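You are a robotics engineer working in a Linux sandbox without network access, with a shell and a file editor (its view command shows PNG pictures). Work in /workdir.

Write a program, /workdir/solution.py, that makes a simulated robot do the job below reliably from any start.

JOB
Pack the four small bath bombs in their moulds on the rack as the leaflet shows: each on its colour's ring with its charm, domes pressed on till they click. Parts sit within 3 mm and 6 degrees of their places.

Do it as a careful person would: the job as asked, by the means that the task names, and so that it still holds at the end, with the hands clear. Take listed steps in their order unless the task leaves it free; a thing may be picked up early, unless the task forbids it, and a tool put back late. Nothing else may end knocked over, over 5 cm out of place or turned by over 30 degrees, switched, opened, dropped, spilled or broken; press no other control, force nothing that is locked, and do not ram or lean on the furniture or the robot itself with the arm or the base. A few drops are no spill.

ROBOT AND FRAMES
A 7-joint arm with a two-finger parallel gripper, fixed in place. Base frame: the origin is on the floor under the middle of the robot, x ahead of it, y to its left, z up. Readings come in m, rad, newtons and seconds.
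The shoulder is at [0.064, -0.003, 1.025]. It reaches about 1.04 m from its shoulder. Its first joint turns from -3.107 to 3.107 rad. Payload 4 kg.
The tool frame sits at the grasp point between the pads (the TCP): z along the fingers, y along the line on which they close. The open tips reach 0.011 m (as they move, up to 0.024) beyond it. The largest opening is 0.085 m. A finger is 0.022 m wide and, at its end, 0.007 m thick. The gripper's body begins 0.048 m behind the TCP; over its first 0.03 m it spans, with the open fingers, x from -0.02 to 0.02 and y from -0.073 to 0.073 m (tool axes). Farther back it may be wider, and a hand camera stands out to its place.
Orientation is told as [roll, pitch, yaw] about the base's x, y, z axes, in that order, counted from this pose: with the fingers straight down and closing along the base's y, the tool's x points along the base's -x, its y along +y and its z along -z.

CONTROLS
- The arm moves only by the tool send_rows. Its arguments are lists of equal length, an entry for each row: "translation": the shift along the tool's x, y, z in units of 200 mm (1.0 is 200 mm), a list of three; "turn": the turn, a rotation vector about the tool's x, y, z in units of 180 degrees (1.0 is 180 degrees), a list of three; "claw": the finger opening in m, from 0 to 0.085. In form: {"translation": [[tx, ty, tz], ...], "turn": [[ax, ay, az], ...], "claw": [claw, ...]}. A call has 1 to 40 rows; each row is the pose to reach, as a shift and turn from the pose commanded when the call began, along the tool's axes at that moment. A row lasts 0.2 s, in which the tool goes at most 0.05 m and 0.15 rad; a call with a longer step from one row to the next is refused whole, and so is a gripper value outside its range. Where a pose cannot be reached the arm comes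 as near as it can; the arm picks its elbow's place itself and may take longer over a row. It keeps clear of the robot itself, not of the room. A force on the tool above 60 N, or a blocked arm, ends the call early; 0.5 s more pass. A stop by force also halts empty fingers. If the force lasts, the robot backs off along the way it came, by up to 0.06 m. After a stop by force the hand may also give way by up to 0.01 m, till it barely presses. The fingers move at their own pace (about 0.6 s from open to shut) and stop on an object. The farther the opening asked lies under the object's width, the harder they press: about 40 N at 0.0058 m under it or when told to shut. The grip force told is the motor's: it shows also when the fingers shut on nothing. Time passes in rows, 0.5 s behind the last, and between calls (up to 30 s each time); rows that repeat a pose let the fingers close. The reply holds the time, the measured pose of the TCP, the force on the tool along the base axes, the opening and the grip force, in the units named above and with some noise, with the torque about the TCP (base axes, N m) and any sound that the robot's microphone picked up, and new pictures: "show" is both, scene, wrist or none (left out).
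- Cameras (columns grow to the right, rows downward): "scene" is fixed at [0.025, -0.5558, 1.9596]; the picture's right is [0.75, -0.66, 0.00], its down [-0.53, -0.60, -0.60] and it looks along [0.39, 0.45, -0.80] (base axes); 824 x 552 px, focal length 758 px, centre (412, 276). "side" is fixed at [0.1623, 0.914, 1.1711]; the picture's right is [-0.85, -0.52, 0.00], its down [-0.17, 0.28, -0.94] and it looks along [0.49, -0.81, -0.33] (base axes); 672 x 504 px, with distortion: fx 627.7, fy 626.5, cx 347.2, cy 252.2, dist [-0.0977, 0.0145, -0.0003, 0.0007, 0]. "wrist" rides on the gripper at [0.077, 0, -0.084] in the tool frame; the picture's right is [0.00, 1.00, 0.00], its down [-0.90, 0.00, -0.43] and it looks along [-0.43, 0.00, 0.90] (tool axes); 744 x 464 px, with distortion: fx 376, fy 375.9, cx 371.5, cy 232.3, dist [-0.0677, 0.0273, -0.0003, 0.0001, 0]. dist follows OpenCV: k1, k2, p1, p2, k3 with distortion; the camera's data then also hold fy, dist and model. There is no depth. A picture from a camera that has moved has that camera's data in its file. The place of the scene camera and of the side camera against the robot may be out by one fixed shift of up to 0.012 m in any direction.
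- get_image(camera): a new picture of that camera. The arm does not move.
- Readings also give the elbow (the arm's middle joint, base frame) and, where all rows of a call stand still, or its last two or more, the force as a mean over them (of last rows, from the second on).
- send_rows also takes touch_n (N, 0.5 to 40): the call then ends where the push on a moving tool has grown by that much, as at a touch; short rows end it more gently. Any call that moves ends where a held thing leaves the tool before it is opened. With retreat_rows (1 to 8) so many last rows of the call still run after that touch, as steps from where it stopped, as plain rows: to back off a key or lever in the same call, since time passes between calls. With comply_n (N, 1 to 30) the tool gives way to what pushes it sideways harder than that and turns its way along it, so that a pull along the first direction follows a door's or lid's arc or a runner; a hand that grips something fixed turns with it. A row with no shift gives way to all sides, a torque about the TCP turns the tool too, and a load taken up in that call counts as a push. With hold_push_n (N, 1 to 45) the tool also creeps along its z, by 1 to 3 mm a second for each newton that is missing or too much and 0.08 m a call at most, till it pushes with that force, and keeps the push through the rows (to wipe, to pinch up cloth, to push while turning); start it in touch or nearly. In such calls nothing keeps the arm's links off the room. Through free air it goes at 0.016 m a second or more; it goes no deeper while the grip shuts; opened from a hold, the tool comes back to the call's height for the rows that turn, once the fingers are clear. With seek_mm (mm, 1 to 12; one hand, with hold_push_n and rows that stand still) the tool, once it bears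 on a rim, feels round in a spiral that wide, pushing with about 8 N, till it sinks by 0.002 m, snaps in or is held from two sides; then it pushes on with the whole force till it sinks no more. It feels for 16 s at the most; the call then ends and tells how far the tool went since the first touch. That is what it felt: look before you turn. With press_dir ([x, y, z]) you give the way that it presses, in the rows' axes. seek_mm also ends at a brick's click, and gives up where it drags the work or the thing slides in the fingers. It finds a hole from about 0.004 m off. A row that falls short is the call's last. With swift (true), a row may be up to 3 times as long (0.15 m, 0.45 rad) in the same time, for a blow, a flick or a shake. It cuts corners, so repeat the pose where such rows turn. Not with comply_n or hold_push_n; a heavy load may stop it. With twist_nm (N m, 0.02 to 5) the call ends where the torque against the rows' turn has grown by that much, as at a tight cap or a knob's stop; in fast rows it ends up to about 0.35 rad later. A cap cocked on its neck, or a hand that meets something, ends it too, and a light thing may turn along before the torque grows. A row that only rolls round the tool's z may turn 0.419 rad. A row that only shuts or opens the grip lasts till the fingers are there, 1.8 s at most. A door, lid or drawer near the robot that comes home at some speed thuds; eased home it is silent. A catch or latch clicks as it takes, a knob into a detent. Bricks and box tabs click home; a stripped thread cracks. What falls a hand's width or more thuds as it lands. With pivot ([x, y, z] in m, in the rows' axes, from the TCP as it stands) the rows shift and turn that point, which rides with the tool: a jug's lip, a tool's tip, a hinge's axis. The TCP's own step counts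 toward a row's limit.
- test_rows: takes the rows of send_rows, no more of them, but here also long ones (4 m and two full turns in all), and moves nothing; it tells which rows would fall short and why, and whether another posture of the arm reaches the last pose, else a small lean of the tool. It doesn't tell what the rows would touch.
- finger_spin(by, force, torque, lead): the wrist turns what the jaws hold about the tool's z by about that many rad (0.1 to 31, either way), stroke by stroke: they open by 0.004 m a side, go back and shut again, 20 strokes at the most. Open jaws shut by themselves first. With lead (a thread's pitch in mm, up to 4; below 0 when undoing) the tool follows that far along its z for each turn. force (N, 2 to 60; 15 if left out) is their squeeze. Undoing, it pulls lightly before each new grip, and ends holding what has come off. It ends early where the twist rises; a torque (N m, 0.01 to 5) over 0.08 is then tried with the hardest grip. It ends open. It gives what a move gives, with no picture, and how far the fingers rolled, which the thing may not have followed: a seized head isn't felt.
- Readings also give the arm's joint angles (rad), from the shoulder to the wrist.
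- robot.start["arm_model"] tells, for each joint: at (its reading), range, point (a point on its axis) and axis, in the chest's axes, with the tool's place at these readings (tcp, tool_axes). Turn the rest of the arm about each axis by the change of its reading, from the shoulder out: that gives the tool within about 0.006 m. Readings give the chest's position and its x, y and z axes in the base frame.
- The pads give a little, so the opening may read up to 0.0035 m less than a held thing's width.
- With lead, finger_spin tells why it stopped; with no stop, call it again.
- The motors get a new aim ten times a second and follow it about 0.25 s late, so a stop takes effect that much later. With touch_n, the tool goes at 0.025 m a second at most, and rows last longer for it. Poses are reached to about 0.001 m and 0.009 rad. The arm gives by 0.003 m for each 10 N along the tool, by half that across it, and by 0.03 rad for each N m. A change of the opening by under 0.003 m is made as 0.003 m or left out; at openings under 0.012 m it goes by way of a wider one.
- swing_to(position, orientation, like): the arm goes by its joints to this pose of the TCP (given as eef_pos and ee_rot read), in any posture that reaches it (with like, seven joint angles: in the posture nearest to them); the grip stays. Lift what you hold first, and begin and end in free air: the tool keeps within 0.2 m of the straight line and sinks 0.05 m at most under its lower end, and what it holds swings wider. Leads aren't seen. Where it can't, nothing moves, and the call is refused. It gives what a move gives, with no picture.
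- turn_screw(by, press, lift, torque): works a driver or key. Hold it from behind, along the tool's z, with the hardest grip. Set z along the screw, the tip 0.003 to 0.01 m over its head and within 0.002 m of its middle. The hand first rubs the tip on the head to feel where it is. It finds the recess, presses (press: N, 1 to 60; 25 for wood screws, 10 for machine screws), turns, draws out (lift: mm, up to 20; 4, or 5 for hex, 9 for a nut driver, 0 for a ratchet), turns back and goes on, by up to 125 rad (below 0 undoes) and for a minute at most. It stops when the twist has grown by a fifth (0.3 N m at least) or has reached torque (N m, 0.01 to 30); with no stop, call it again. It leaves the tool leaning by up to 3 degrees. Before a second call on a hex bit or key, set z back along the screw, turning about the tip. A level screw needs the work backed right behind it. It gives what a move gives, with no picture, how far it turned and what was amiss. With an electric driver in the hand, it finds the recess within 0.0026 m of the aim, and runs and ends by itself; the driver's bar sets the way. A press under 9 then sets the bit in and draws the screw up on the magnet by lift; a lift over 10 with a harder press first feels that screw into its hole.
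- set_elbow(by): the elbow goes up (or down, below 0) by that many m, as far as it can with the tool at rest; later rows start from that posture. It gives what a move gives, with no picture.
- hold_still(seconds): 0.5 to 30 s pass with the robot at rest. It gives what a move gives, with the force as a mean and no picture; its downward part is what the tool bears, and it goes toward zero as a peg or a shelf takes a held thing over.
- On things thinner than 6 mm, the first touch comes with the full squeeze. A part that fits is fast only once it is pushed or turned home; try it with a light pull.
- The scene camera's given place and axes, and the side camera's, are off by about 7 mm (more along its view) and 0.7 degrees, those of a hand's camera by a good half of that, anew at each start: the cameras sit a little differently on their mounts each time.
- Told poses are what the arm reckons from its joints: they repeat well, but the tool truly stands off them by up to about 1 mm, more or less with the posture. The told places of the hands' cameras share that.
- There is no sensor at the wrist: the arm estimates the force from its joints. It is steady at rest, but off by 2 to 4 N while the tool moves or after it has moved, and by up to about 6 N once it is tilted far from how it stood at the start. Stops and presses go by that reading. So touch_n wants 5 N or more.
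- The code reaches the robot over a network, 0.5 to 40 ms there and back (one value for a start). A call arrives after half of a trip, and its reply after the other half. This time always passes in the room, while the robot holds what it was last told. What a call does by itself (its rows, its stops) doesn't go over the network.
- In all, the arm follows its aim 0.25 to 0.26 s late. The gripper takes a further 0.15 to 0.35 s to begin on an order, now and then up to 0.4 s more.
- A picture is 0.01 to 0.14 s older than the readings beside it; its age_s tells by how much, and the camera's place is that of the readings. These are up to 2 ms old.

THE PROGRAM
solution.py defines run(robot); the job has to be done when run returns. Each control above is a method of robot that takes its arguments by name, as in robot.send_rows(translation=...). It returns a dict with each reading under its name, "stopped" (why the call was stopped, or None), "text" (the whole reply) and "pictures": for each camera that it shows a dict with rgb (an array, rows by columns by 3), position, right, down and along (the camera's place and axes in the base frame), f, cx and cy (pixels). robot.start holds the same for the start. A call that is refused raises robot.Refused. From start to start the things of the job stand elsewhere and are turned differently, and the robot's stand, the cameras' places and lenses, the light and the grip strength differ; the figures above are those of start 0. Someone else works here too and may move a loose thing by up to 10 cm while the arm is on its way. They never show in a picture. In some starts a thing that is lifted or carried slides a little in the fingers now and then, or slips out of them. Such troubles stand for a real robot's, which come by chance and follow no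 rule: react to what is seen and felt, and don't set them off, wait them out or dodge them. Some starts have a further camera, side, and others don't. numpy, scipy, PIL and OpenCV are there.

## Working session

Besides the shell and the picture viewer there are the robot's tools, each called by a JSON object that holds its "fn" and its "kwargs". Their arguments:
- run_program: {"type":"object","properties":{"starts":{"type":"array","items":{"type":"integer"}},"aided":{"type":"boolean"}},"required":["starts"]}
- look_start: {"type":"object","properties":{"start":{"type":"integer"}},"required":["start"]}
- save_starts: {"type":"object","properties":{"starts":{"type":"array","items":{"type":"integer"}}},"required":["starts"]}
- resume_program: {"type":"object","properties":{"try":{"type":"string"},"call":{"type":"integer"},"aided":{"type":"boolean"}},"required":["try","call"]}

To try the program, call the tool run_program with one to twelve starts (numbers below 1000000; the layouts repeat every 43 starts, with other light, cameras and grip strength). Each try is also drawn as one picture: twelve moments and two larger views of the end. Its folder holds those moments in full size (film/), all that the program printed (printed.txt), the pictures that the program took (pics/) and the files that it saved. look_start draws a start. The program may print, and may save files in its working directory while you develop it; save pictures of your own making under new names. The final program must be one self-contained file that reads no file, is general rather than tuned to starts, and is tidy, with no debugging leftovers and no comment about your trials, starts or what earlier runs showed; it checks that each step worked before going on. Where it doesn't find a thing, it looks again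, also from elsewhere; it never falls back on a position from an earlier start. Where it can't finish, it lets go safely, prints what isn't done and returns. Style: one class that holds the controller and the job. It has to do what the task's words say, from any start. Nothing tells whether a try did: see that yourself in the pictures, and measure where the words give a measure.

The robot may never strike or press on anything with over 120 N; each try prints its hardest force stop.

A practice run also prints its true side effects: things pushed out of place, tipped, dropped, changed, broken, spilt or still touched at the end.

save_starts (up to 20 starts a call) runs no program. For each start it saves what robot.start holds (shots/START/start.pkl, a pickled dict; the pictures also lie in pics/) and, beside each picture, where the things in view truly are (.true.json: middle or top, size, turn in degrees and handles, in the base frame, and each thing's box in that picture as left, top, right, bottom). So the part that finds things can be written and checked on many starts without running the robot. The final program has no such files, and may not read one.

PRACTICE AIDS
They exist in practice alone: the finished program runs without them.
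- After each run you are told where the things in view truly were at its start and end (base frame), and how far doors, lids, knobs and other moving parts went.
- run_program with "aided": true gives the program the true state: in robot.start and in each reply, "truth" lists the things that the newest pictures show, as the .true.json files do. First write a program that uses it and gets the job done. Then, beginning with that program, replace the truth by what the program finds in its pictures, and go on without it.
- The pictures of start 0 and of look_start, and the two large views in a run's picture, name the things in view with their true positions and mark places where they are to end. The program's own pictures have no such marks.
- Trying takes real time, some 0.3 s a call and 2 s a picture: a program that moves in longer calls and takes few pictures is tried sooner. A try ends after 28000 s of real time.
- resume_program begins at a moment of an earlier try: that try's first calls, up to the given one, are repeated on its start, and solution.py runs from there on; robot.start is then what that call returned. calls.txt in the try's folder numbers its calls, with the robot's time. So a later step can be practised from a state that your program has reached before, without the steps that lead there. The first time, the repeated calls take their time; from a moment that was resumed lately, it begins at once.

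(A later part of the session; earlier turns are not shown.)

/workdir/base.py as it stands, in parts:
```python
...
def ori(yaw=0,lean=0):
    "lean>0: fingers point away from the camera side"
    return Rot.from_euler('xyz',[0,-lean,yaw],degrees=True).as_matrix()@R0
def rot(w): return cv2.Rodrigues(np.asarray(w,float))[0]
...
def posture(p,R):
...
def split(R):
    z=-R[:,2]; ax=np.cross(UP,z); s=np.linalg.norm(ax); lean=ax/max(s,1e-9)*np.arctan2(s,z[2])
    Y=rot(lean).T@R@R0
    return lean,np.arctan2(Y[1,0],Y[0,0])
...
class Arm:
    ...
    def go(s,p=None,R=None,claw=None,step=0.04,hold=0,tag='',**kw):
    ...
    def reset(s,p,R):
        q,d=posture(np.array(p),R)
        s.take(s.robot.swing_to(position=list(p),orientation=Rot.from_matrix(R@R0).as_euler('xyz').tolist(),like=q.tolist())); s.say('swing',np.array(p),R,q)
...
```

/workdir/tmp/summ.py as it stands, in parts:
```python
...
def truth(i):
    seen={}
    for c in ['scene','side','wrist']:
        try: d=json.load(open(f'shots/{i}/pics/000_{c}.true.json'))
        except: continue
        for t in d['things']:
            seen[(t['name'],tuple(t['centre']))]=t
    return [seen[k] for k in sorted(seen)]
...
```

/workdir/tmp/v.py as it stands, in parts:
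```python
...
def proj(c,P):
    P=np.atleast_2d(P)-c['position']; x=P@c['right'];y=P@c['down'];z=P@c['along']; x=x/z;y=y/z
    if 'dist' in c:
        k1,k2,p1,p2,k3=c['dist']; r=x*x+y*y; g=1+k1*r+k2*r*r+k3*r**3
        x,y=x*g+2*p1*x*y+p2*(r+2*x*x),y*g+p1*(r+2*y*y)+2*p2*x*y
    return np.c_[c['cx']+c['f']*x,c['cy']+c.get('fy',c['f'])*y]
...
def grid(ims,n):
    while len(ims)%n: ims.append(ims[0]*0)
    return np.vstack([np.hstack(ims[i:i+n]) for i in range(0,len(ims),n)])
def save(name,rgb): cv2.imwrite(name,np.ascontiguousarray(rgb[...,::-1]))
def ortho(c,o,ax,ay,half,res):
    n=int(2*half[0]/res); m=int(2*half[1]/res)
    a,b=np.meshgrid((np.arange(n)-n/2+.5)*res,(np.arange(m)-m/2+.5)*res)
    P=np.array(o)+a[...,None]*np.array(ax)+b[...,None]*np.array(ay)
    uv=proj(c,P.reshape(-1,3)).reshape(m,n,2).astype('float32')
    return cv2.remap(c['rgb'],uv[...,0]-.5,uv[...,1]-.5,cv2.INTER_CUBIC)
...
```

{"fn": "run_program", "kwargs": {"starts": [3,6,9,14,22,1,2,4], "aided": true}}

```text
start 3: the program ran to its end; ended at 221 s after 137 calls; force stops 0; side effects: none; picture: runs/011_start3/film.png
truly, at the start (base frame, m): mould rack middle [0.591, 0.102, 0.749], turned -90.0 degrees; mould cup middle [0.529, -0.06, 0.758], turned -90.0 degrees; small pink bath ball middle [0.543, 0.346, 0.767], turned -91.0 degrees; red heart charm middle [0.479, 0.419, 0.756], turned -91.0 degrees; mould cup middle [0.529, -0.147, 0.758], turned -90.0 degrees; small yellow bath ball middle [0.547, 0.494, 0.767], turned -91.0 degrees; purple flower charm middle [0.477, 0.351, 0.756], turned -91.0 degrees; mould cup middle [0.53, -0.234, 0.758], turned -90.0 degrees; small green bath ball middle [0.541, 0.272, 0.767], turned -91.0 degrees; orange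 star charm middle [0.482, 0.487, 0.756], turned -91.0 degrees; mould cup middle [0.513, -0.318, 0.758], turned -23.0 degrees; small blue bath ball middle [0.545, 0.42, 0.767], turned -91.0 degrees; teal fish charm middle [0.475, 0.283, 0.756], turned -91.0 degrees; mould dome middle [0.615, -0.059, 0.769], turned -90.0 degrees; mould dome middle [0.615, -0.146, 0.769], turned -90.0 degrees; mould dome middle [0.616, -0.233, 0.769], turned -90.0 degrees
truly, at the end (base frame, m): mould rack middle [0.591, 0.102, 0.749], turned -90.0 degrees; mould cup middle [0.634, 0.059, 0.765], turned -76.0 degrees; small pink bath ball middle [0.635, 0.145, 0.782], turned -114.0 degrees; red heart charm middle [0.635, 0.146, 0.806], turned -122.0 degrees; mould cup middle [0.634, 0.145, 0.765], turned -59.0 degrees; small yellow bath ball middle [0.635, 0.059, 0.782], turned -131.0 degrees; purple flower charm middle [0.634, 0.059, 0.806], turned -126.0 degrees; mould cup middle [0.548, 0.058, 0.765], turned -57.0 degrees; small green bath ball middle [0.548, 0.145, 0.782], turned -105.0 degrees; orange star charm middle [0.549, 0.144, 0.806], turned -122.0 degrees; mould cup middle [0.548, 0.145, 0.765], turned 30.0 degrees; small blue bath ball middle [0.549, 0.059, 0.782], turned -126.0 degrees; teal fish charm middle [0.549, 0.059, 0.806], turned -116.0 degrees; mould dome middle [0.634, 0.058, 0.799], turned -78.0 degrees; mould dome middle [0.634, 0.145, 0.799], turned -61.0 degrees; mould dome middle [0.549, 0.058, 0.799], turned -59.0 degrees
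cup SLID [ 0.5 -1.7 -1.1] 2 0.0572 0.0572
cup SLID [-1.  -1.4 -0.2] 2 0.056 0.056
yellow SLID [ 0.1 -1.6 -0.4] 1 0.0452 0.0452
pink SLID [ 0.1 -1.8  0.3] 0 0.0452 0.0452
green SLID [-0.9 -2.  -0.1] 1 0.0456 0.0456
flower SLID [-0.1 -1.7  0.1] 2 0.0256 0.0256
heart SLID [-0.9  1.2  0.3] 0 0.0241 0.0241
fish SLID [-0.5 -2.2 -0.1] 1 0.0268 0.0268
  ! up [0.548 0.145 0.867] 0.0396 []
  ! up [0.634 0.059 0.866] 0.072 []

start 6: the program ran to its end; ended at 220 s after 131 calls; force stops 0; side effects: none; picture: runs/011_start6/film.png
truly, at the start (base frame, m): mould rack middle [0.555, 0.05, 0.749], turned -90.0 degrees; mould cup middle [0.454, -0.107, 0.758], turned -90.0 degrees; small pink bath ball middle [0.509, 0.277, 0.767], turned -89.0 degrees; red heart charm middle [0.441, 0.347, 0.756], turned -89.0 degrees; mould cup middle [0.455, -0.194, 0.758], turned -90.0 degrees; small yellow bath ball middle [0.506, 0.425, 0.767], turned -89.0 degrees; purple flower charm middle [0.443, 0.279, 0.756], turned -89.0 degrees; mould cup middle [0.456, -0.281, 0.758], turned -90.0 degrees; small green bath ball middle [0.51, 0.203, 0.767], turned -89.0 degrees; orange star charm middle [0.441, 0.415, 0.756], turned -89.0 degrees; mould cup middle [0.456, -0.368, 0.758], turned -90.0 degrees; small blue bath ball middle [0.507, 0.351, 0.767], turned -89.0 degrees; teal fish charm middle [0.444, 0.211, 0.756], turned -89.0 degrees; mould dome middle [0.54, -0.106, 0.769], turned -90.0 degrees; mould dome middle [0.555, -0.193, 0.769], turned -148.0 degrees; mould dome middle [0.542, -0.28, 0.769], turned -90.0 degrees
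truly, at the end (base frame, m): mould rack middle [0.555, 0.05, 0.749], turned -90.0 degrees; mould cup middle [0.598, 0.007, 0.765], turned -74.0 degrees; small pink bath ball middle [0.599, 0.093, 0.782], turned -111.0 degrees; red heart charm middle [0.598, 0.093, 0.806], turned -122.0 degrees; mould cup middle [0.599, 0.093, 0.765], turned -54.0 degrees; small yellow bath ball middle [0.598, 0.007, 0.782], turned -132.0 degrees; purple flower charm middle [0.598, 0.007, 0.806], turned -124.0 degrees; mould cup middle [0.462, -0.205, 0.758], turned -87.0 degrees; small green bath ball middle [0.513, 0.094, 0.782], turned -101.0 degrees; orange star charm middle [0.513, 0.093, 0.806], turned -126.0 degrees; mould cup middle [0.512, 0.093, 0.765], turned -35.0 degrees; small blue bath ball middle [0.512, 0.008, 0.774], turned -129.0 degrees; teal fish charm middle [0.512, 0.008, 0.798], turned -119.0 degrees; mould dome middle [0.598, 0.007, 0.799], turned -77.0 degrees; mould dome middle [0.599, 0.093, 0.799], turned -121.0 degrees; mould dome middle [0.512, 0.008, 0.785], turned -58.0 degrees
cup MOVED seen at grasp [0.462, -0.205, 0.758] [ 0.456 -0.281  0.758]
  ! up [0.599 0.007 0.867] 0.0601 []
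  ! up [0.598 0.093 0.867] 0.0601 []
blue BAD (array([ 0.   ,  0.001, -0.008]), 0)
  ! up [0.598 0.091 0.867] 0.0398 []
fish BAD (array([ 0.   ,  0.001, -0.008]), 0)
star SLID [0.6 0.3 2.6] 2 0.0246 0.0246
  ! up [0.597 0.008 0.867] 0.0729 []
dome BAD (array([ 0.   ,  0.001, -0.014]), 0)

start 9: the program ran to its end; ended at 230 s after 139 calls; force stops 0; side effects: none; picture: runs/011_start9/film.png
truly, at the start (base frame, m): mould rack middle [0.759, 0.002, 0.749], turned -90.0 degrees; mould cup middle [0.654, -0.153, 0.758], turned -91.0 degrees; small pink bath ball middle [0.702, 0.234, 0.767], turned -94.0 degrees; red heart charm middle [0.64, 0.309, 0.756], turned -94.0 degrees; mould cup middle [0.652, -0.24, 0.758], turned -91.0 degrees; small yellow bath ball middle [0.711, 0.382, 0.767], turned -94.0 degrees; purple flower charm middle [0.636, 0.241, 0.756], turned -94.0 degrees; mould cup middle [0.649, -0.327, 0.758], turned -91.0 degrees; small green bath ball middle [0.697, 0.16, 0.767], turned -94.0 degrees; orange star charm middle [0.646, 0.377, 0.756], turned -94.0 degrees; mould cup middle [0.647, -0.414, 0.758], turned -91.0 degrees; small blue bath ball middle [0.706, 0.308, 0.767], turned -94.0 degrees; teal fish charm middle [0.632, 0.173, 0.756], turned -94.0 degrees; mould dome middle [0.74, -0.155, 0.769], turned -91.0 degrees; mould dome middle [0.738, -0.242, 0.769], turned -91.0 degrees; mould dome middle [0.735, -0.329, 0.769], turned -91.0 degrees
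truly, at the end (base frame, m): mould rack middle [0.759, 0.002, 0.749], turned -90.0 degrees; mould cup middle [0.802, -0.041, 0.765], turned -80.0 degrees; small pink bath ball middle [0.803, 0.045, 0.782], turned -110.0 degrees; red heart charm middle [0.803, 0.046, 0.806], turned -120.0 degrees; mould cup middle [0.802, 0.045, 0.765], turned -67.0 degrees; small yellow bath ball middle [0.803, -0.041, 0.782], turned -128.0 degrees; purple flower charm middle [0.803, -0.041, 0.806], turned -119.0 degrees; mould cup middle [0.716, -0.041, 0.765], turned -72.0 degrees; small green bath ball middle [0.716, 0.046, 0.782], turned -104.0 degrees; orange star charm middle [0.716, 0.045, 0.806], turned -124.0 degrees; mould cup middle [0.716, 0.046, 0.765], turned -52.0 degrees; small blue bath ball middle [0.717, -0.041, 0.782], turned -122.0 degrees; teal fish charm middle [0.716, -0.041, 0.806], turned -116.0 degrees; mould dome middle [0.802, -0.041, 0.799], turned -82.0 degrees; mould dome middle [0.803, 0.045, 0.799], turned -68.0 degrees; mould dome middle [0.716, -0.041, 0.799], turned -69.0 degrees
cup SLID [ 0.5 -1.  -1. ] 2 0.0559 0.0559
cup SLID [ 0.8 -1.5 -0.4] 1 0.0572 0.0572
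yellow SLID [-0.1 -1.6 -0.1] 0 0.0456 0.0456
green SLID [-0.5 -1.6  0.3] 0 0.0448 0.0448
heart SLID [ 0.8 -1.4 -0.2] 1 0.0248 0.0248
fish MOVED seen at hover [-0.002 -0.003  0.   ] 0 t 155.0
fish SLID [-0.1 -1.8  0.3] 1 0.0273 0.0273
  ! up [ 0.718 -0.039  0.867] 0.0327 []
star MOVED seen at hover [-0.002 -0.004  0.   ] 0 t 169.9
star SLID [ 0.  -1.7 -0.1] 2 0.0251 0.0251
  ! up [0.717 0.045 0.866] 0.0392 []
dome SLID [ 0.7 -1.8 -0.2] 1 0.0564 0.0564
  ! open [0.8   0.048 0.802] 0.0729 []

start 14: the program ran to its end; ended at 224 s after 138 calls; force stops 0; side effects: none; picture: runs/011_start14/film.png
truly, at the start (base frame, m): mould rack middle [0.621, -0.053, 0.749], turned -93.0 degrees; mould cup middle [0.519, -0.21, 0.758], turned -90.0 degrees; small pink bath ball middle [0.541, 0.181, 0.767], turned -90.0 degrees; red heart charm middle [0.474, 0.252, 0.756], turned -90.0 degrees; mould cup middle [0.519, -0.297, 0.758], turned -90.0 degrees; small yellow bath ball middle [0.541, 0.329, 0.767], turned -90.0 degrees; purple flower charm middle [0.475, 0.184, 0.756], turned -90.0 degrees; mould cup middle [0.519, -0.384, 0.758], turned -90.0 degrees; small green bath ball middle [0.54, 0.107, 0.767], turned -90.0 degrees; orange star charm middle [0.476, 0.32, 0.756], turned -90.0 degrees; mould cup middle [0.519, -0.471, 0.758], turned -90.0 degrees; small blue bath ball middle [0.541, 0.255, 0.767], turned -90.0 degrees; teal fish charm middle [0.474, 0.116, 0.756], turned -90.0 degrees; mould dome middle [0.605, -0.21, 0.769], turned -90.0 degrees; mould dome middle [0.605, -0.297, 0.769], turned -90.0 degrees; mould dome middle [0.605, -0.384, 0.769], turned -90.0 degrees
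truly, at the end (base frame, m): mould rack middle [0.621, -0.053, 0.749], turned -93.0 degrees; mould cup middle [0.666, -0.012, 0.765], turned -68.0 degrees; small pink bath ball middle [0.666, -0.013, 0.782], turned -112.0 degrees; red heart charm middle [0.666, -0.012, 0.806], turned -126.0 degrees; mould cup middle [0.662, -0.098, 0.765], turned -67.0 degrees; small yellow bath ball middle [0.662, -0.098, 0.782], turned -136.0 degrees; purple flower charm middle [0.662, -0.098, 0.806], turned -121.0 degrees; mould cup middle [0.581, -0.008, 0.765], turned -51.0 degrees; small green bath ball middle [0.58, -0.009, 0.782], turned -108.0 degrees; orange star charm middle [0.581, -0.009, 0.806], turned -131.0 degrees; mould cup middle [0.575, -0.093, 0.765], turned -55.0 degrees; small blue bath ball middle [0.498, 0.163, 0.766], turned -8.0 degrees; teal fish charm middle [0.575, -0.095, 0.766], turned -129.0 degrees; mould dome middle [0.666, -0.012, 0.799], turned -67.0 degrees; mould dome middle [0.662, -0.099, 0.799], turned -71.0 degrees; mould dome middle [0.581, -0.008, 0.799], turned -59.0 degrees
cup BAD (array([-0.   ,  0.   ,  0.003]), 12)
  ! up [ 0.666 -0.014  0.866] 0.0605 []
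yellow MOVED seen at hover [-0.003  0.001  0.   ] 0 t 91.1
  ! up [ 0.661 -0.099  0.867] 0.0608 []
green MOVED seen at hover [-0.01   0.001  0.   ] 0 t 106.6
green SLID [0.8 0.1 1.5] 3 0.0451 0.0448
blue MOVED seen at hover [-0.006  0.001  0.   ] 0 t 120.7
  ! down [0.535 0.255 0.787] 0.0621 ['heard: thud']
blue MOVED seen at grasp [0.498, 0.162, 0.766] [0.535 0.256 0.767]
heart MOVED seen at hover [-0.005  0.004  0.   ] 0 t 125.4
flower MOVED seen at hover [-0.01   0.004  0.   ] 0 t 140.6
  !  [0.478 0.322 0.858] 0.0416 []
star MOVED seen at hover [-0.003  0.004  0.   ] 0 t 156.1
star SLID [ 0.9  1.7 -0.4] 1 0.0253 0.0253
fish MOVED seen at hover [-0.011  0.004  0.   ] 0 t 170.5
fish BAD (array([-0.001, -0.001, -0.04 ]), 61)
dome SLID [-0.3  1.8 -1.8] 0 0.0563 0.0563
dome SLID [-0.   2.6 -0.6] 1 0.0563 0.0563
dome SLID [ 0.3  1.5 -1.6] 0 0.057 0.0563

start 22: the program ran to its end; ended at 224 s after 137 calls; force stops 0; side effects: none; picture: runs/011_start22/film.png
truly, at the start (base frame, m): mould rack middle [0.576, 0.094, 0.749], turned -92.0 degrees; mould cup middle [0.469, -0.06, 0.758], turned -90.0 degrees; small pink bath ball middle [0.499, 0.353, 0.767], turned -90.0 degrees; red heart charm middle [0.432, 0.424, 0.756], turned -90.0 degrees; mould cup middle [0.469, -0.147, 0.758], turned -90.0 degrees; small yellow bath ball middle [0.499, 0.501, 0.767], turned -90.0 degrees; purple flower charm middle [0.433, 0.356, 0.756], turned -90.0 degrees; mould cup middle [0.469, -0.234, 0.758], turned -90.0 degrees; small green bath ball middle [0.499, 0.279, 0.767], turned -90.0 degrees; orange star charm middle [0.434, 0.492, 0.756], turned -90.0 degrees; mould cup middle [0.445, -0.334, 0.758], turned 139.0 degrees; small blue bath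 ball middle [0.499, 0.427, 0.767], turned -90.0 degrees; teal fish charm middle [0.433, 0.288, 0.756], turned -90.0 degrees; mould dome middle [0.555, -0.06, 0.769], turned -90.0 degrees; mould dome middle [0.555, -0.147, 0.769], turned -90.0 degrees; mould dome middle [0.555, -0.234, 0.769], turned -90.0 degrees
truly, at the end (base frame, m): mould rack middle [0.576, 0.094, 0.749], turned -92.0 degrees; mould cup middle [0.621, 0.136, 0.765], turned -65.0 degrees; small pink bath ball middle [0.622, 0.136, 0.782], turned -115.0 degrees; red heart charm middle [0.621, 0.136, 0.806], turned -124.0 degrees; mould cup middle [0.618, 0.049, 0.765], turned -68.0 degrees; small yellow bath ball middle [0.617, 0.049, 0.782], turned -136.0 degrees; purple flower charm middle [0.617, 0.05, 0.806], turned -129.0 degrees; mould cup middle [0.535, 0.139, 0.765], turned -44.0 degrees; small green bath ball middle [0.535, 0.139, 0.782], turned -106.0 degrees; orange star charm middle [0.535, 0.138, 0.806], turned -126.0 degrees; mould cup middle [0.532, 0.052, 0.765], turned -174.0 degrees; small blue bath ball middle [0.532, 0.053, 0.782], turned -128.0 degrees; teal fish charm middle [0.532, 0.053, 0.806], turned -121.0 degrees; mould dome middle [0.621, 0.136, 0.799], turned -70.0 degrees; mould dome middle [0.618, 0.049, 0.799], turned -68.0 degrees; mould dome middle [0.535, 0.138, 0.799], turned -49.0 degrees
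cup SLID [ 0.6  1.7 -0.3] 2 0.0568 0.0568
cup BAD (array([-0.   , -0.   ,  0.003]), 11)
pink SLID [ 0.6  1.5 -0.3] 1 0.0451 0.0451
yellow SLID [-0.5  1.9  2.6] 4 0.0451 0.0448
heart SLID [-0.2  2.   0.1] 1 0.0241 0.0241
star SLID [ 0.1  1.8 -0.2] 2 0.0249 0.0249

start 1: the program ran to its end; ended at 226 s after 127 calls; force stops 0; side effects: none; picture: runs/011_start1/film.png
truly, at the start (base frame, m): mould rack middle [0.655, 0.1, 0.749], turned -90.0 degrees; mould cup middle [0.569, -0.06, 0.758], turned -90.0 degrees; small pink bath ball middle [0.611, 0.323, 0.767], turned -90.0 degrees; red heart charm middle [0.545, 0.394, 0.756], turned -90.0 degrees; mould cup middle [0.569, -0.147, 0.758], turned -90.0 degrees; small yellow bath ball middle [0.611, 0.471, 0.767], turned -90.0 degrees; purple flower charm middle [0.545, 0.326, 0.756], turned -90.0 degrees; mould cup middle [0.569, -0.234, 0.758], turned -90.0 degrees; small green bath ball middle [0.611, 0.249, 0.767], turned -90.0 degrees; orange star charm middle [0.532, 0.525, 0.748], turned -69.0 degrees; mould cup middle [0.569, -0.321, 0.758], turned -90.0 degrees; small blue bath ball middle [0.611, 0.397, 0.767], turned -90.0 degrees; teal fish charm middle [0.545, 0.258, 0.756], turned -90.0 degrees; mould dome middle [0.655, -0.06, 0.769], turned -90.0 degrees; mould dome middle [0.655, -0.147, 0.769], turned -90.0 degrees; mould dome middle [0.655, -0.234, 0.769], turned -90.0 degrees
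truly, at the end (base frame, m): mould rack middle [0.655, 0.1, 0.749], turned -90.0 degrees; mould cup middle [0.698, 0.057, 0.765], turned -78.0 degrees; small pink bath ball middle [0.606, 0.314, 0.767], turned 131.0 degrees; red heart charm middle [0.698, 0.144, 0.767], turned -42.0 degrees; mould cup middle [0.698, 0.143, 0.765], turned -62.0 degrees; small yellow bath ball middle [0.698, 0.057, 0.782], turned -126.0 degrees; purple flower charm middle [0.697, 0.057, 0.806], turned -119.0 degrees; mould cup middle [0.612, 0.057, 0.765], turned -61.0 degrees; small green bath ball middle [0.61, 0.243, 0.767], turned -97.0 degrees; orange star charm middle [0.619, 0.139, 0.768], turned -112.0 degrees; mould cup middle [0.611, 0.143, 0.765], turned -42.0 degrees; small blue bath ball middle [0.612, 0.056, 0.782], turned -120.0 degrees; teal fish charm middle [0.612, 0.056, 0.806], turned -114.0 degrees; mould dome middle [0.698, 0.057, 0.799], turned -79.0 degrees; mould dome middle [0.698, 0.143, 0.799], turned -63.0 degrees; mould dome middle [0.612, 0.057, 0.799], turned -62.0 degrees
  ! up [0.698 0.144 0.866] 0.0708 []
cup SLID [ 1.5 -2.3  0.3] 0 0.0572 0.0572
cup SLID [ 1.5 -1.4 -0.1] 1 0.0572 0.0572
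  ! lift [0.611 0.323 0.87 ] 0.0408 ['stopped in row 3: the held thing left the tool; the commanded pose is now the measured one']
pink LOST 0.0408 0.0 [0.611 0.323 0.87 ] from [0.611 0.323 0.767]
    [([0.615, 0.294, 0.766], 90)]
blue SLID [-1.5 -0.4 -0.1] 0 0.0456 0.0456
green MOVED seen at grasp [0.612, 0.241, 0.767] [0.611 0.248 0.767]
heart BAD (array([-0.   ,  0.001, -0.039]), 90)
star SLID [-0.9 -1.5 -0.6] 3 0.0256 0.0256
star BAD (array([ 0.007, -0.004, -0.038]), 43)
dome SLID [ 0.2 -1.7 -0.3] 0 0.0568 0.0568

start 2: the program ran to its end; ended at 199 s after 124 calls; force stops 0; side effects: none; picture: runs/011_start2/film.png
truly, at the start (base frame, m): mould rack middle [0.728, -0.005, 0.749], turned 180.0 degrees; mould cup middle [0.619, -0.16, 0.758], turned -90.0 degrees; small pink bath ball middle [0.661, 0.223, 0.767], turned -90.0 degrees; red heart charm middle [0.577, 0.293, 0.755], turned -136.0 degrees; mould cup middle [0.619, -0.247, 0.758], turned -90.0 degrees; small yellow bath ball middle [0.661, 0.371, 0.767], turned -90.0 degrees; purple flower charm middle [0.595, 0.226, 0.756], turned -90.0 degrees; mould cup middle [0.619, -0.334, 0.758], turned -90.0 degrees; small green bath ball middle [0.661, 0.149, 0.767], turned -90.0 degrees; orange star charm middle [0.596, 0.362, 0.756], turned -90.0 degrees; mould cup middle [0.619, -0.421, 0.758], turned -90.0 degrees; small blue bath ball middle [0.661, 0.297, 0.767], turned -90.0 degrees; teal fish charm middle [0.595, 0.158, 0.756], turned -90.0 degrees; mould dome middle [0.705, -0.16, 0.769], turned -90.0 degrees; mould dome middle [0.705, -0.247, 0.769], turned -90.0 degrees; mould dome middle [0.705, -0.334, 0.769], turned -90.0 degrees
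truly, at the end (base frame, m): mould rack middle [0.728, -0.005, 0.749], turned 180.0 degrees; mould cup middle [0.771, -0.049, 0.765], turned -78.0 degrees; small pink bath ball middle [0.771, -0.049, 0.782], turned -113.0 degrees; red heart charm middle [0.576, 0.293, 0.755], turned -136.0 degrees; mould cup middle [0.771, 0.038, 0.765], turned -63.0 degrees; small yellow bath ball middle [0.685, -0.049, 0.782], turned -126.0 degrees; purple flower charm middle [0.685, -0.048, 0.806], turned -117.0 degrees; mould cup middle [0.686, -0.048, 0.765], turned -64.0 degrees; small green bath ball middle [0.77, 0.038, 0.782], turned -101.0 degrees; orange star charm middle [0.771, 0.038, 0.806], turned -121.0 degrees; mould cup middle [0.685, 0.038, 0.765], turned -49.0 degrees; small blue bath ball middle [0.663, 0.292, 0.767], turned -90.0 degrees; teal fish charm middle [0.684, 0.034, 0.767], turned -107.0 degrees; mould dome middle [0.771, -0.048, 0.799], turned -84.0 degrees; mould dome middle [0.772, 0.038, 0.799], turned -66.0 degrees; mould dome middle [0.686, -0.048, 0.799], turned -67.0 degrees
  ! up [ 0.686 -0.047  0.867] 0.0715 []
  ! up [0.686 0.038 0.867] 0.0707 []
green SLID [ 0.7 -1.3  0.4] 1 0.0452 0.0452
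  ! up [0.771 0.039 0.866] 0.0603 []
  ! lift [0.662 0.297 0.87 ] 0.04 ['stopped in row 3: the held thing left the tool; the commanded pose is now the measured one']
blue LOST 0.04 0.0 [0.662 0.297 0.87 ] from [0.661 0.297 0.767]
    [([0.664, 0.292, 0.767], 0)]
fish BAD (array([ 0.   , -0.004, -0.039]), 82)
  ! up [ 0.77  -0.046  0.867] 0.072 []

start 4: the program ran to its end; ended at 215 s after 128 calls; force stops 0; side effects: none; picture: runs/011_start4/film.png
truly, at the start (base frame, m): mould rack middle [0.542, -0.052, 0.749], turned -88.0 degrees; mould cup middle [0.469, -0.21, 0.758], turned -90.0 degrees; small pink bath ball middle [0.511, 0.173, 0.767], turned -90.0 degrees; red heart charm middle [0.445, 0.244, 0.756], turned -90.0 degrees; mould cup middle [0.469, -0.297, 0.758], turned -90.0 degrees; small yellow bath ball middle [0.511, 0.321, 0.767], turned -90.0 degrees; purple flower charm middle [0.445, 0.176, 0.756], turned -90.0 degrees; mould cup middle [0.469, -0.384, 0.758], turned -90.0 degrees; small green bath ball middle [0.511, 0.099, 0.767], turned -90.0 degrees; orange star charm middle [0.427, 0.308, 0.755], turned -15.0 degrees; mould cup middle [0.454, -0.47, 0.758], turned 145.0 degrees; small blue bath ball middle [0.511, 0.247, 0.767], turned -90.0 degrees; teal fish charm middle [0.445, 0.108, 0.756], turned -90.0 degrees; mould dome middle [0.555, -0.21, 0.769], turned -90.0 degrees; mould dome middle [0.555, -0.297, 0.769], turned -90.0 degrees; mould dome middle [0.555, -0.384, 0.769], turned -90.0 degrees
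truly, at the end (base frame, m): mould rack middle [0.542, -0.052, 0.749], turned -88.0 degrees; mould cup middle [0.587, -0.094, 0.765], turned -72.0 degrees; small pink bath ball middle [0.584, -0.007, 0.782], turned -112.0 degrees; red heart charm middle [0.584, -0.008, 0.806], turned -123.0 degrees; mould cup middle [0.584, -0.008, 0.765], turned -54.0 degrees; small yellow bath ball middle [0.588, -0.093, 0.782], turned -136.0 degrees; purple flower charm middle [0.587, -0.093, 0.806], turned -122.0 degrees; mould cup middle [0.5, -0.096, 0.765], turned -59.0 degrees; small green bath ball middle [0.498, -0.011, 0.782], turned -104.0 degrees; orange star charm middle [0.427, 0.308, 0.755], turned -16.0 degrees; mould cup middle [0.498, -0.011, 0.765], turned -166.0 degrees; small blue bath ball middle [0.501, -0.096, 0.782], turned -132.0 degrees; teal fish charm middle [0.5, -0.096, 0.806], turned -119.0 degrees; mould dome middle [0.587, -0.094, 0.799], turned -77.0 degrees; mould dome middle [0.584, -0.008, 0.799], turned -60.0 degrees; mould dome middle [0.501, -0.097, 0.799], turned -65.0 degrees
```

```bash
cd /workdir
python3 -c "
import sys; sys.path.insert(0,'tmp')
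from v import *
for s in [14,22]:
  L=pickle.load(open(f'runs/011_start{s}/log.pkl','rb'))
  for i,r in enumerate(L[:10 if s==22 else 32]):
    T=r['truth']; print(s,i,r['time'],r['eef_pos'],r['width'],[(t['name'].split()[1],t['centre'],t['tilt']) for t in T if np.hypot(*(np.array(t['centre'][:2])-r['eef_pos'][:2]))<.03 or (s==14 and i>16 and 'fish' in t['name'])]) if (i in range(5,10) or i>16) else None
L=pickle.load(open(f'runs/011_start14/log.pkl','rb'))
save('tmp/a.png',grid([cv2.resize(L[i]['pictures']['wrist']['rgb'],(496,310),interpolation=cv2.INTER_AREA) for i in [7,8,17,18,30,31]],3))
"
```

```text
14 5 32.0 [0.5204, -0.2968, 0.8592] 0.0739 [('cup', [0.519, -0.297, 0.758], 0)]
14 6 33.3 [0.5193, -0.297, 0.773] 0.0739 [('cup', [0.519, -0.297, 0.758], 0)]
14 7 38.5 [0.663, -0.0978, 0.8685] 0.0573 [('cup', [0.663, -0.097, 0.853], 0)]
14 8 44.0 [0.6612, -0.0986, 0.8704] 0.071 [('cup', [0.661, -0.098, 0.765], 0)]
14 9 46.3 [0.5194, -0.3844, 0.8586] 0.0742 [('cup', [0.519, -0.384, 0.758], 0)]
14 17 77.0 [0.5417, 0.182, 0.8595] 0.0614 [('pink', [0.541, 0.181, 0.767], 0), ('fish', [0.474, 0.116, 0.756], 0)]
14 18 78.1 [0.5416, 0.181, 0.7865] 0.0614 [('pink', [0.541, 0.181, 0.767], 0), ('fish', [0.474, 0.116, 0.756], 0)]
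14 19 83.0 [0.6674, -0.0122, 0.8701] 0.0451 [('cup', [0.666, -0.012, 0.768], 12), ('pink', [0.667, -0.011, 0.85], 1), ('fish', [0.474, 0.116, 0.756], 0)]
14 20 88.2 [0.6664, -0.0133, 0.8664] 0.0605 [('cup', [0.666, -0.011, 0.765], 0), ('pink', [0.666, -0.012, 0.782], 0), ('fish', [0.474, 0.116, 0.756], 0)]
14 21 91.1 [0.5405, 0.3284, 0.8593] 0.0634 [('yellow', [0.538, 0.33, 0.767], 0), ('fish', [0.463, 0.12, 0.756], 0)]
14 22 92.0 [0.5391, 0.3306, 0.8608] 0.0634 [('yellow', [0.538, 0.33, 0.767], 0), ('fish', [0.463, 0.12, 0.756], 0)]
14 23 93.2 [0.5388, 0.3302, 0.7863] 0.0634 [('yellow', [0.538, 0.33, 0.767], 0), ('fish', [0.463, 0.12, 0.756], 0)]
14 24 99.1 [0.6631, -0.099, 0.8694] 0.0451 [('cup', [0.661, -0.098, 0.765], 0), ('yellow', [0.663, -0.098, 0.85], 0), ('fish', [0.463, 0.12, 0.756], 0)]
14 25 104.5 [0.6619, -0.0991, 0.8665] 0.0608 [('cup', [0.661, -0.098, 0.765], 0), ('yellow', [0.663, -0.098, 0.782], 0), ('fish', [0.463, 0.12, 0.756], 0)]
14 26 106.6 [0.5404, 0.1073, 0.8596] 0.0608 [('green', [0.53, 0.108, 0.767], 0), ('fish', [0.463, 0.12, 0.756], 0)]
14 27 107.5 [0.5302, 0.1079, 0.8601] 0.0608 [('green', [0.53, 0.108, 0.767], 0), ('fish', [0.463, 0.12, 0.756], 0)]
14 28 108.7 [0.5305, 0.1077, 0.7857] 0.0608 [('green', [0.53, 0.108, 0.767], 0), ('fish', [0.463, 0.12, 0.756], 0)]
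14 29 113.0 [0.5812, -0.009, 0.8694] 0.0448 [('cup', [0.581, -0.008, 0.765], 0), ('green', [0.58, -0.008, 0.849], 3), ('fish', [0.463, 0.12, 0.756], 0)]
14 30 118.4 [0.5806, -0.0082, 0.8706] 0.0602 [('cup', [0.581, -0.008, 0.765], 0), ('green', [0.582, -0.008, 0.782], 0), ('fish', [0.463, 0.12, 0.756], 0)]
14 31 120.7 [0.5424, 0.2552, 0.8596] 0.0634 [('blue', [0.535, 0.256, 0.767], 0), ('fish', [0.463, 0.12, 0.756], 0)]
22 5 19.9 [0.4674, -0.1462, 0.8598] 0.0745 [('cup', [0.469, -0.147, 0.758], 0)]
22 6 21.3 [0.4685, -0.1462, 0.7738] 0.0745 [('cup', [0.469, -0.147, 0.758], 0)]
22 7 26.6 [0.6168, 0.0509, 0.8689] 0.0563 [('cup', [0.617, 0.051, 0.853], 0)]
22 8 32.2 [0.6174, 0.0485, 0.8699] 0.0708 [('cup', [0.618, 0.049, 0.765], 0)]
22 9 34.7 [0.4691, -0.2336, 0.859] 0.0736 [('cup', [0.469, -0.234, 0.758], 0)]
```

View /workdir/tmp/a.png

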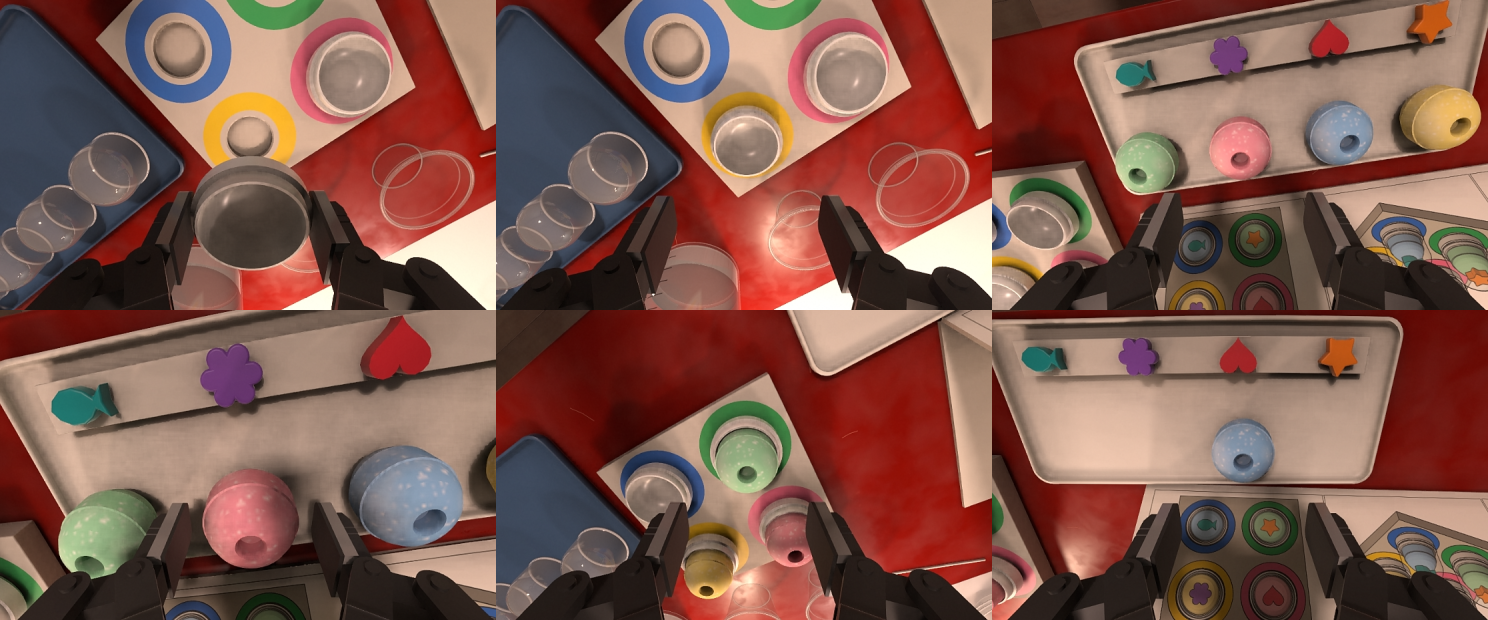

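```bash
cd /workdir
python3 -c "
import sys; sys.path.insert(0,'tmp')
from v import *
s=pickle.load(open('shots/0/start.pkl','rb'))['pictures']
from scipy.optimize import least_squares
for n,a,b in [('lamphead',(720,152),(258,103)),('lampbase',(753,316),(320,205)),('jugtop',(608,262),(350,180)),('leafTR',(487,115),(237,143)),('leafBR',(425,248),(318,318)),('leafBL',(303,140),(97,460))]:
    r=least_squares(lambda p:np.r_[proj(s['scene'],p)[0]-a,proj(s['side'],p)[0]-b],[.7,0,.8]); print(n,np.round(r.x,3),np.round(r.fun,0))
ims=[];lf=[]
for i in range(43):
    P=pickle.load(open(f'shots/{i}/start.pkl','rb'))['pictures']; T=truth(i)
    rk=[t['centre'] for t in T if 'rack' in t['name']][0]; b=[t['centre'] for t in T if 'pink' in t['name']][0]
    o=np.array([round((rk[0]-.005)/.05)*.05+.005,round(rk[1]/.05)*.05,.745])
    if i in (1,2,4,8,9,12,13,17,19,24,27,35): ims.append(cv2.resize(ortho(P['scene'],o+[.08,.05,0],[0,-1,0],[-1,0,0],(.65,.32),.002),(650,320)))
    up=np.array([np.sin(.42),0,np.cos(.42)])
    lf.append(cv2.resize(ortho(P['scene'],np.array([b[0]+.048,b[1]-.04,.74])+up*.065,[0,-1,0],-up,(.085,.075),.001),(170,150)))
save('tmp/a.png',grid(ims,3)); save('tmp/b.png',grid(lf,11))
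"
```

```text
lamphead [ 1.063 -0.19   1.031] [ 0. -1.  1.  1.]
lampbase [ 1.037 -0.386  0.759] [-0.  1. -1. -1.]
jugtop [ 0.823 -0.172  0.894] [-1.  3. -3. -3.]
leafTR [0.834 0.153 1.013] [-1.  3. -2. -2.]
leafBR [0.683 0.155 0.743] [-2.  3. -2. -2.]
leafBL [0.688 0.58  0.737] [-1.  3. -1. -1.]
```

View /workdir/tmp/a.png

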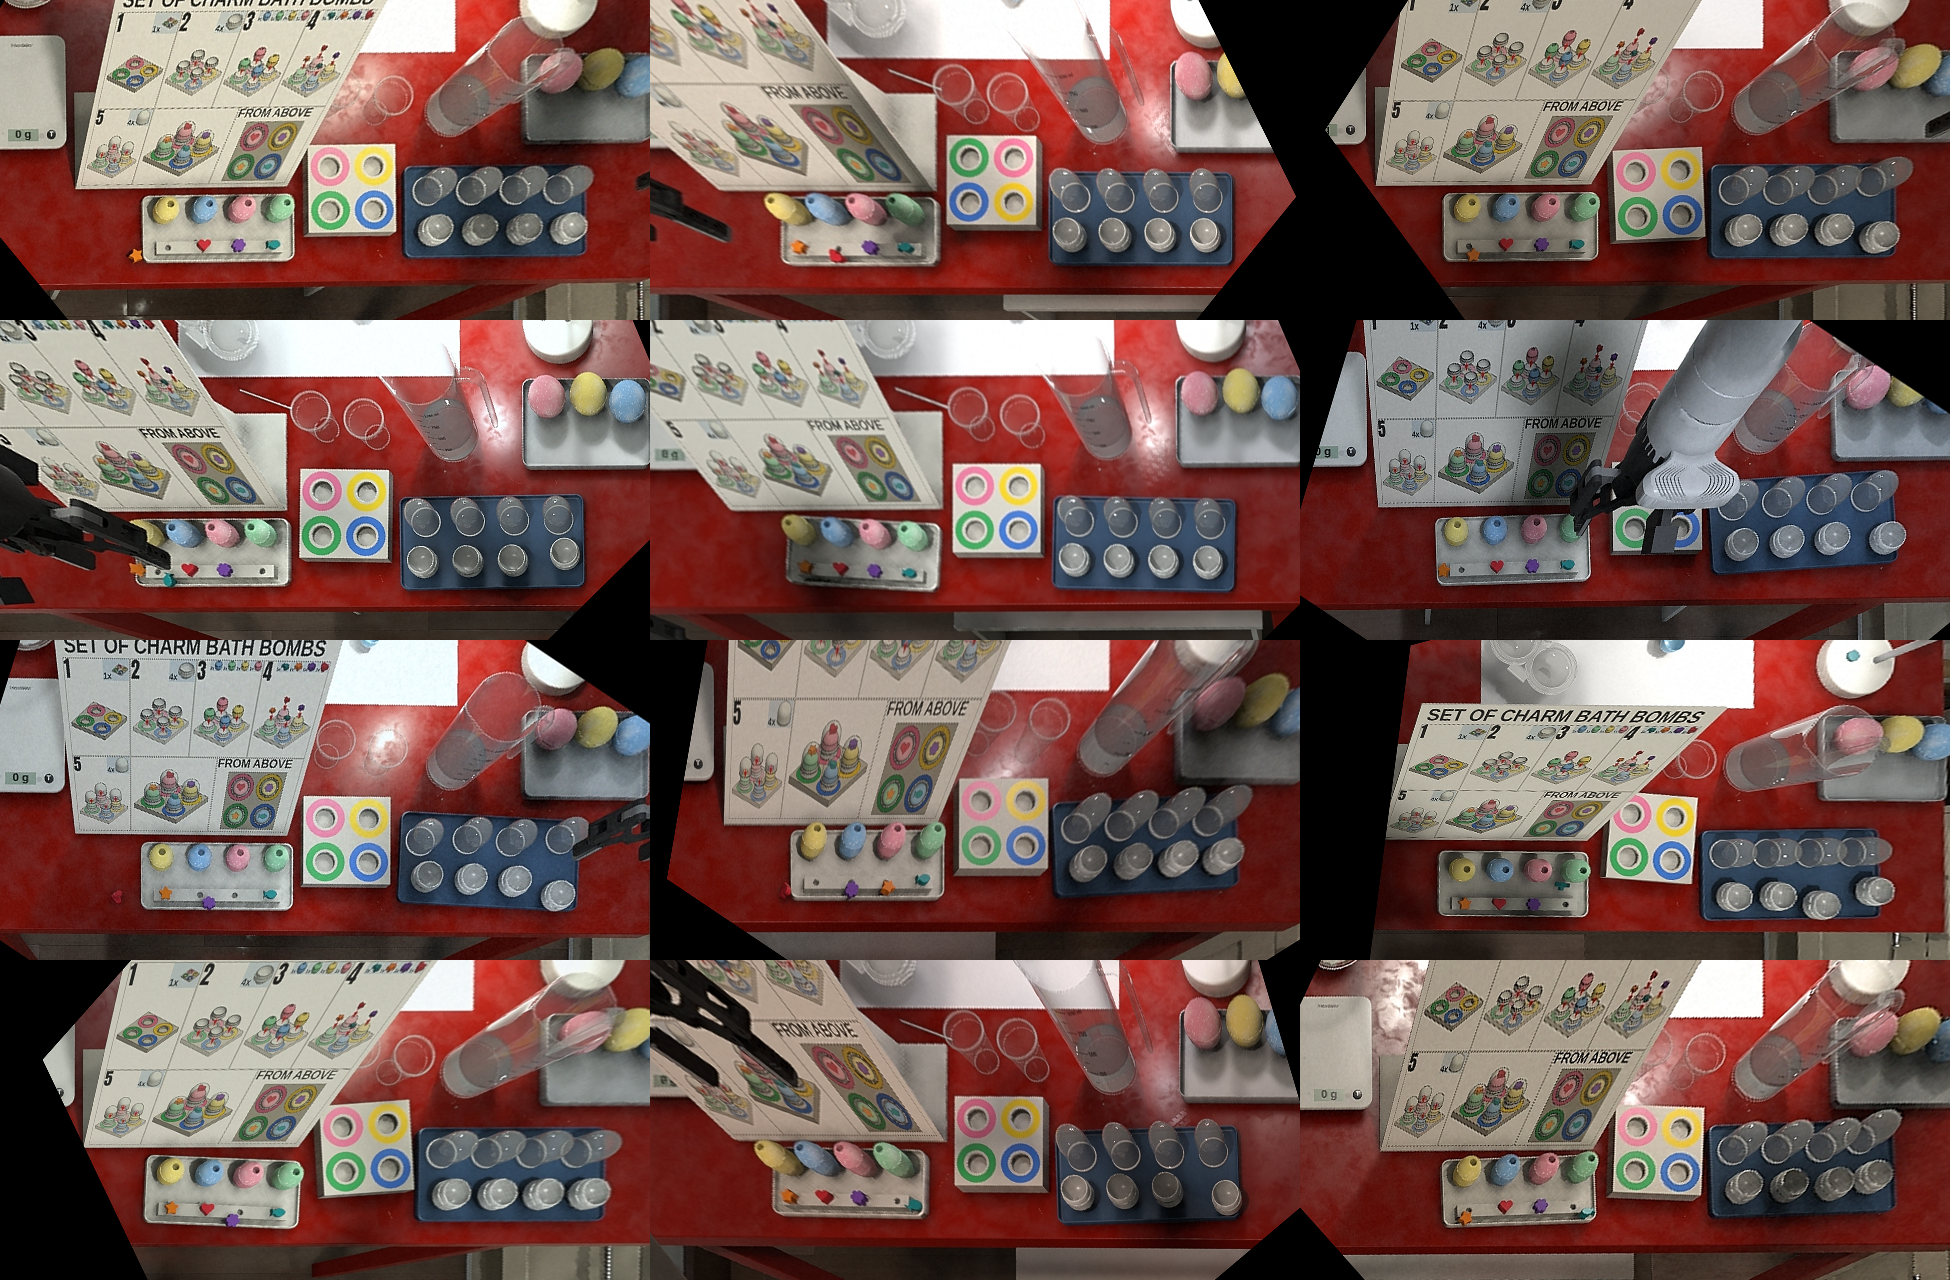

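View /workdir/tmp/b.png

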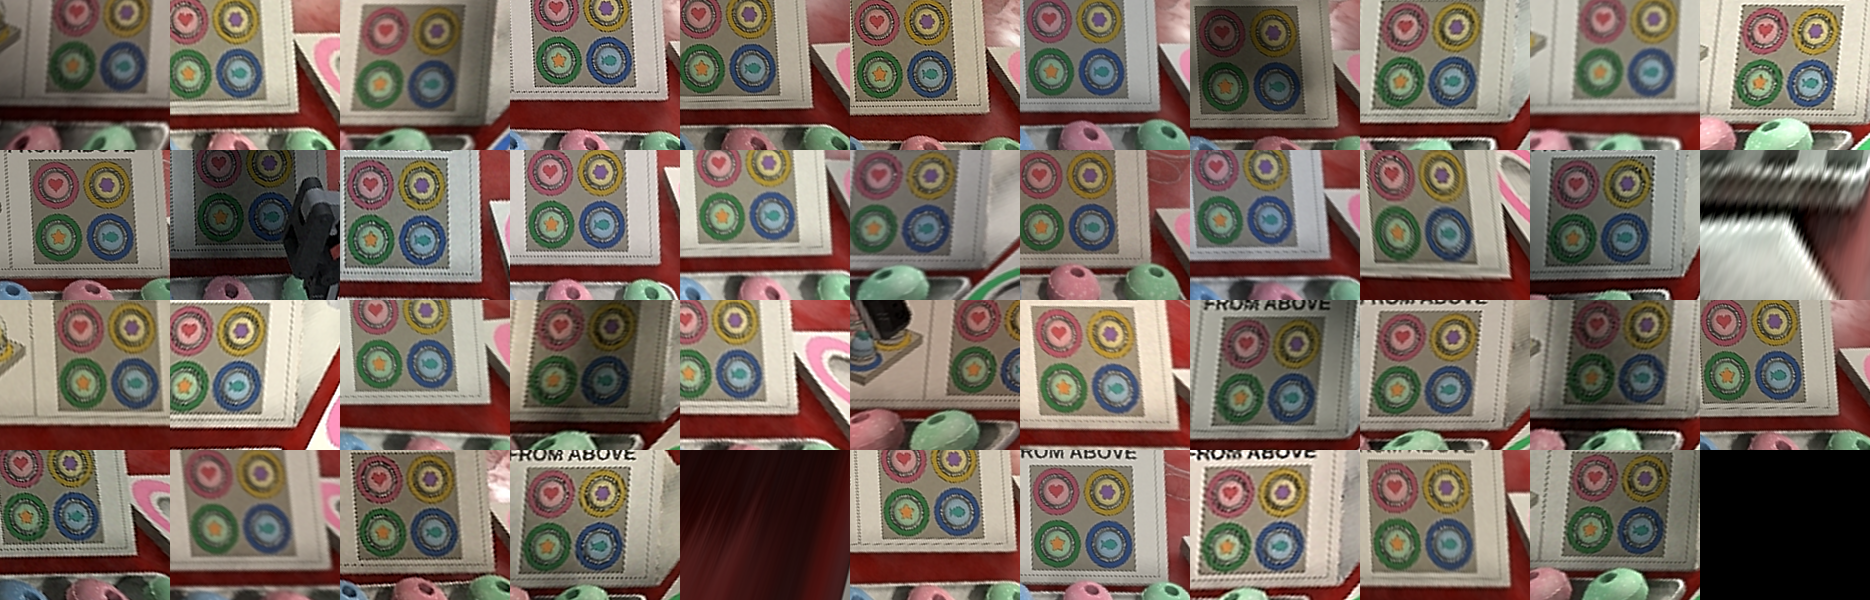

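```bash
cd /workdir
cat base.py > solution.py; cat >> solution.py <<'E'
def run(robot):
    a=Arm(robot)
    def quiet(tag,p,R,q=None):
        a.r['tag']=tag
        if np.linalg.norm(a.p-p)>.004 or a.r['stopped']: print('  !',tag,np.round(a.p-p,3),a.r['stopped'])
    a.say=quiet
    T=robot.start['truth']
    a.go([a.p[0],a.p[1],1.1]); a.reset([0.56,0.0,1.1],ori(-20,-5))
    a.go(hold=1,show='both',tag='survey'); T=a.r['truth']
    def az(p): return np.degrees(np.arctan2(p[1],p[0]-.06))
    def look(t,d,y,l,tag):
        c=np.array([0.077,0,-0.084]); ax=np.array([-0.43,0,0.903]); t=np.array(t)
        for k in range(0,40,3):
            e=np.array([-t[1],t[0]-.06,0]); e/=np.linalg.norm(e)
            R=rot(-e*np.radians(k))@ori(az(t)+y,l); p=t-R@(c+ax*d)
            if posture(p,R)[1]<.715: break
        a.go(p,R,hold=1,show='wrist',tag=tag)
    rk=[t['centre'] for t in T if 'rack' in t['name']][0]
    look(rk,.26,-20,10,'cal'); look(np.add(rk,[-.03,0,0]),.24,-100,-10,'cal'); look(np.add(rk,[-.02,-.03,0]),.3,-185,-22,'cal'); look(np.add(rk,[0,.06,0]),.3,-20,-10,'cal')
    c=np.mean([t['centre'] for t in T if 'cup' in t['name']],0)+[.04,0,0]
    a.go([.52,-.1,1.0],ori(-45))
    look(c+[0,.05,0],.33,-20,-10,'cups'); look(c-[0,.05,0],.3,-20,10,'cups')
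    look([t['centre'] for t in T if 'cup' in t['name']][1],.17,-20,0,'cup')
    a.go(a.p+[0,0,.03])
    look([t['centre'] for t in T if 'dome' in t['name']][1],.19,-20,0,'dome')
    a.go([.5,0.1,1.0],ori(-10))
    b=np.mean([t['centre'] for t in T if 'ball' in t['name']],0)
    look(b+[-.03,0,0],.33,-25,-10,'tray'); T=a.r['truth']
    look(b+[-.03,0.05,0],.28,-30,10,'tray')
    look([t['centre'] for t in T if 'ball' in t['name']][1],.17,-25,0,'ball')
    for t in T:
        if 'charm' in t['name']:
            n=t['name'].split()[1]; p=np.array(t['centre'])
            look(p,.18,-25,-15,n); look(p,.185,-25,22,n); look(p,.185,-95,5,n)
    a.save()
E
```

```text
(no output)
```

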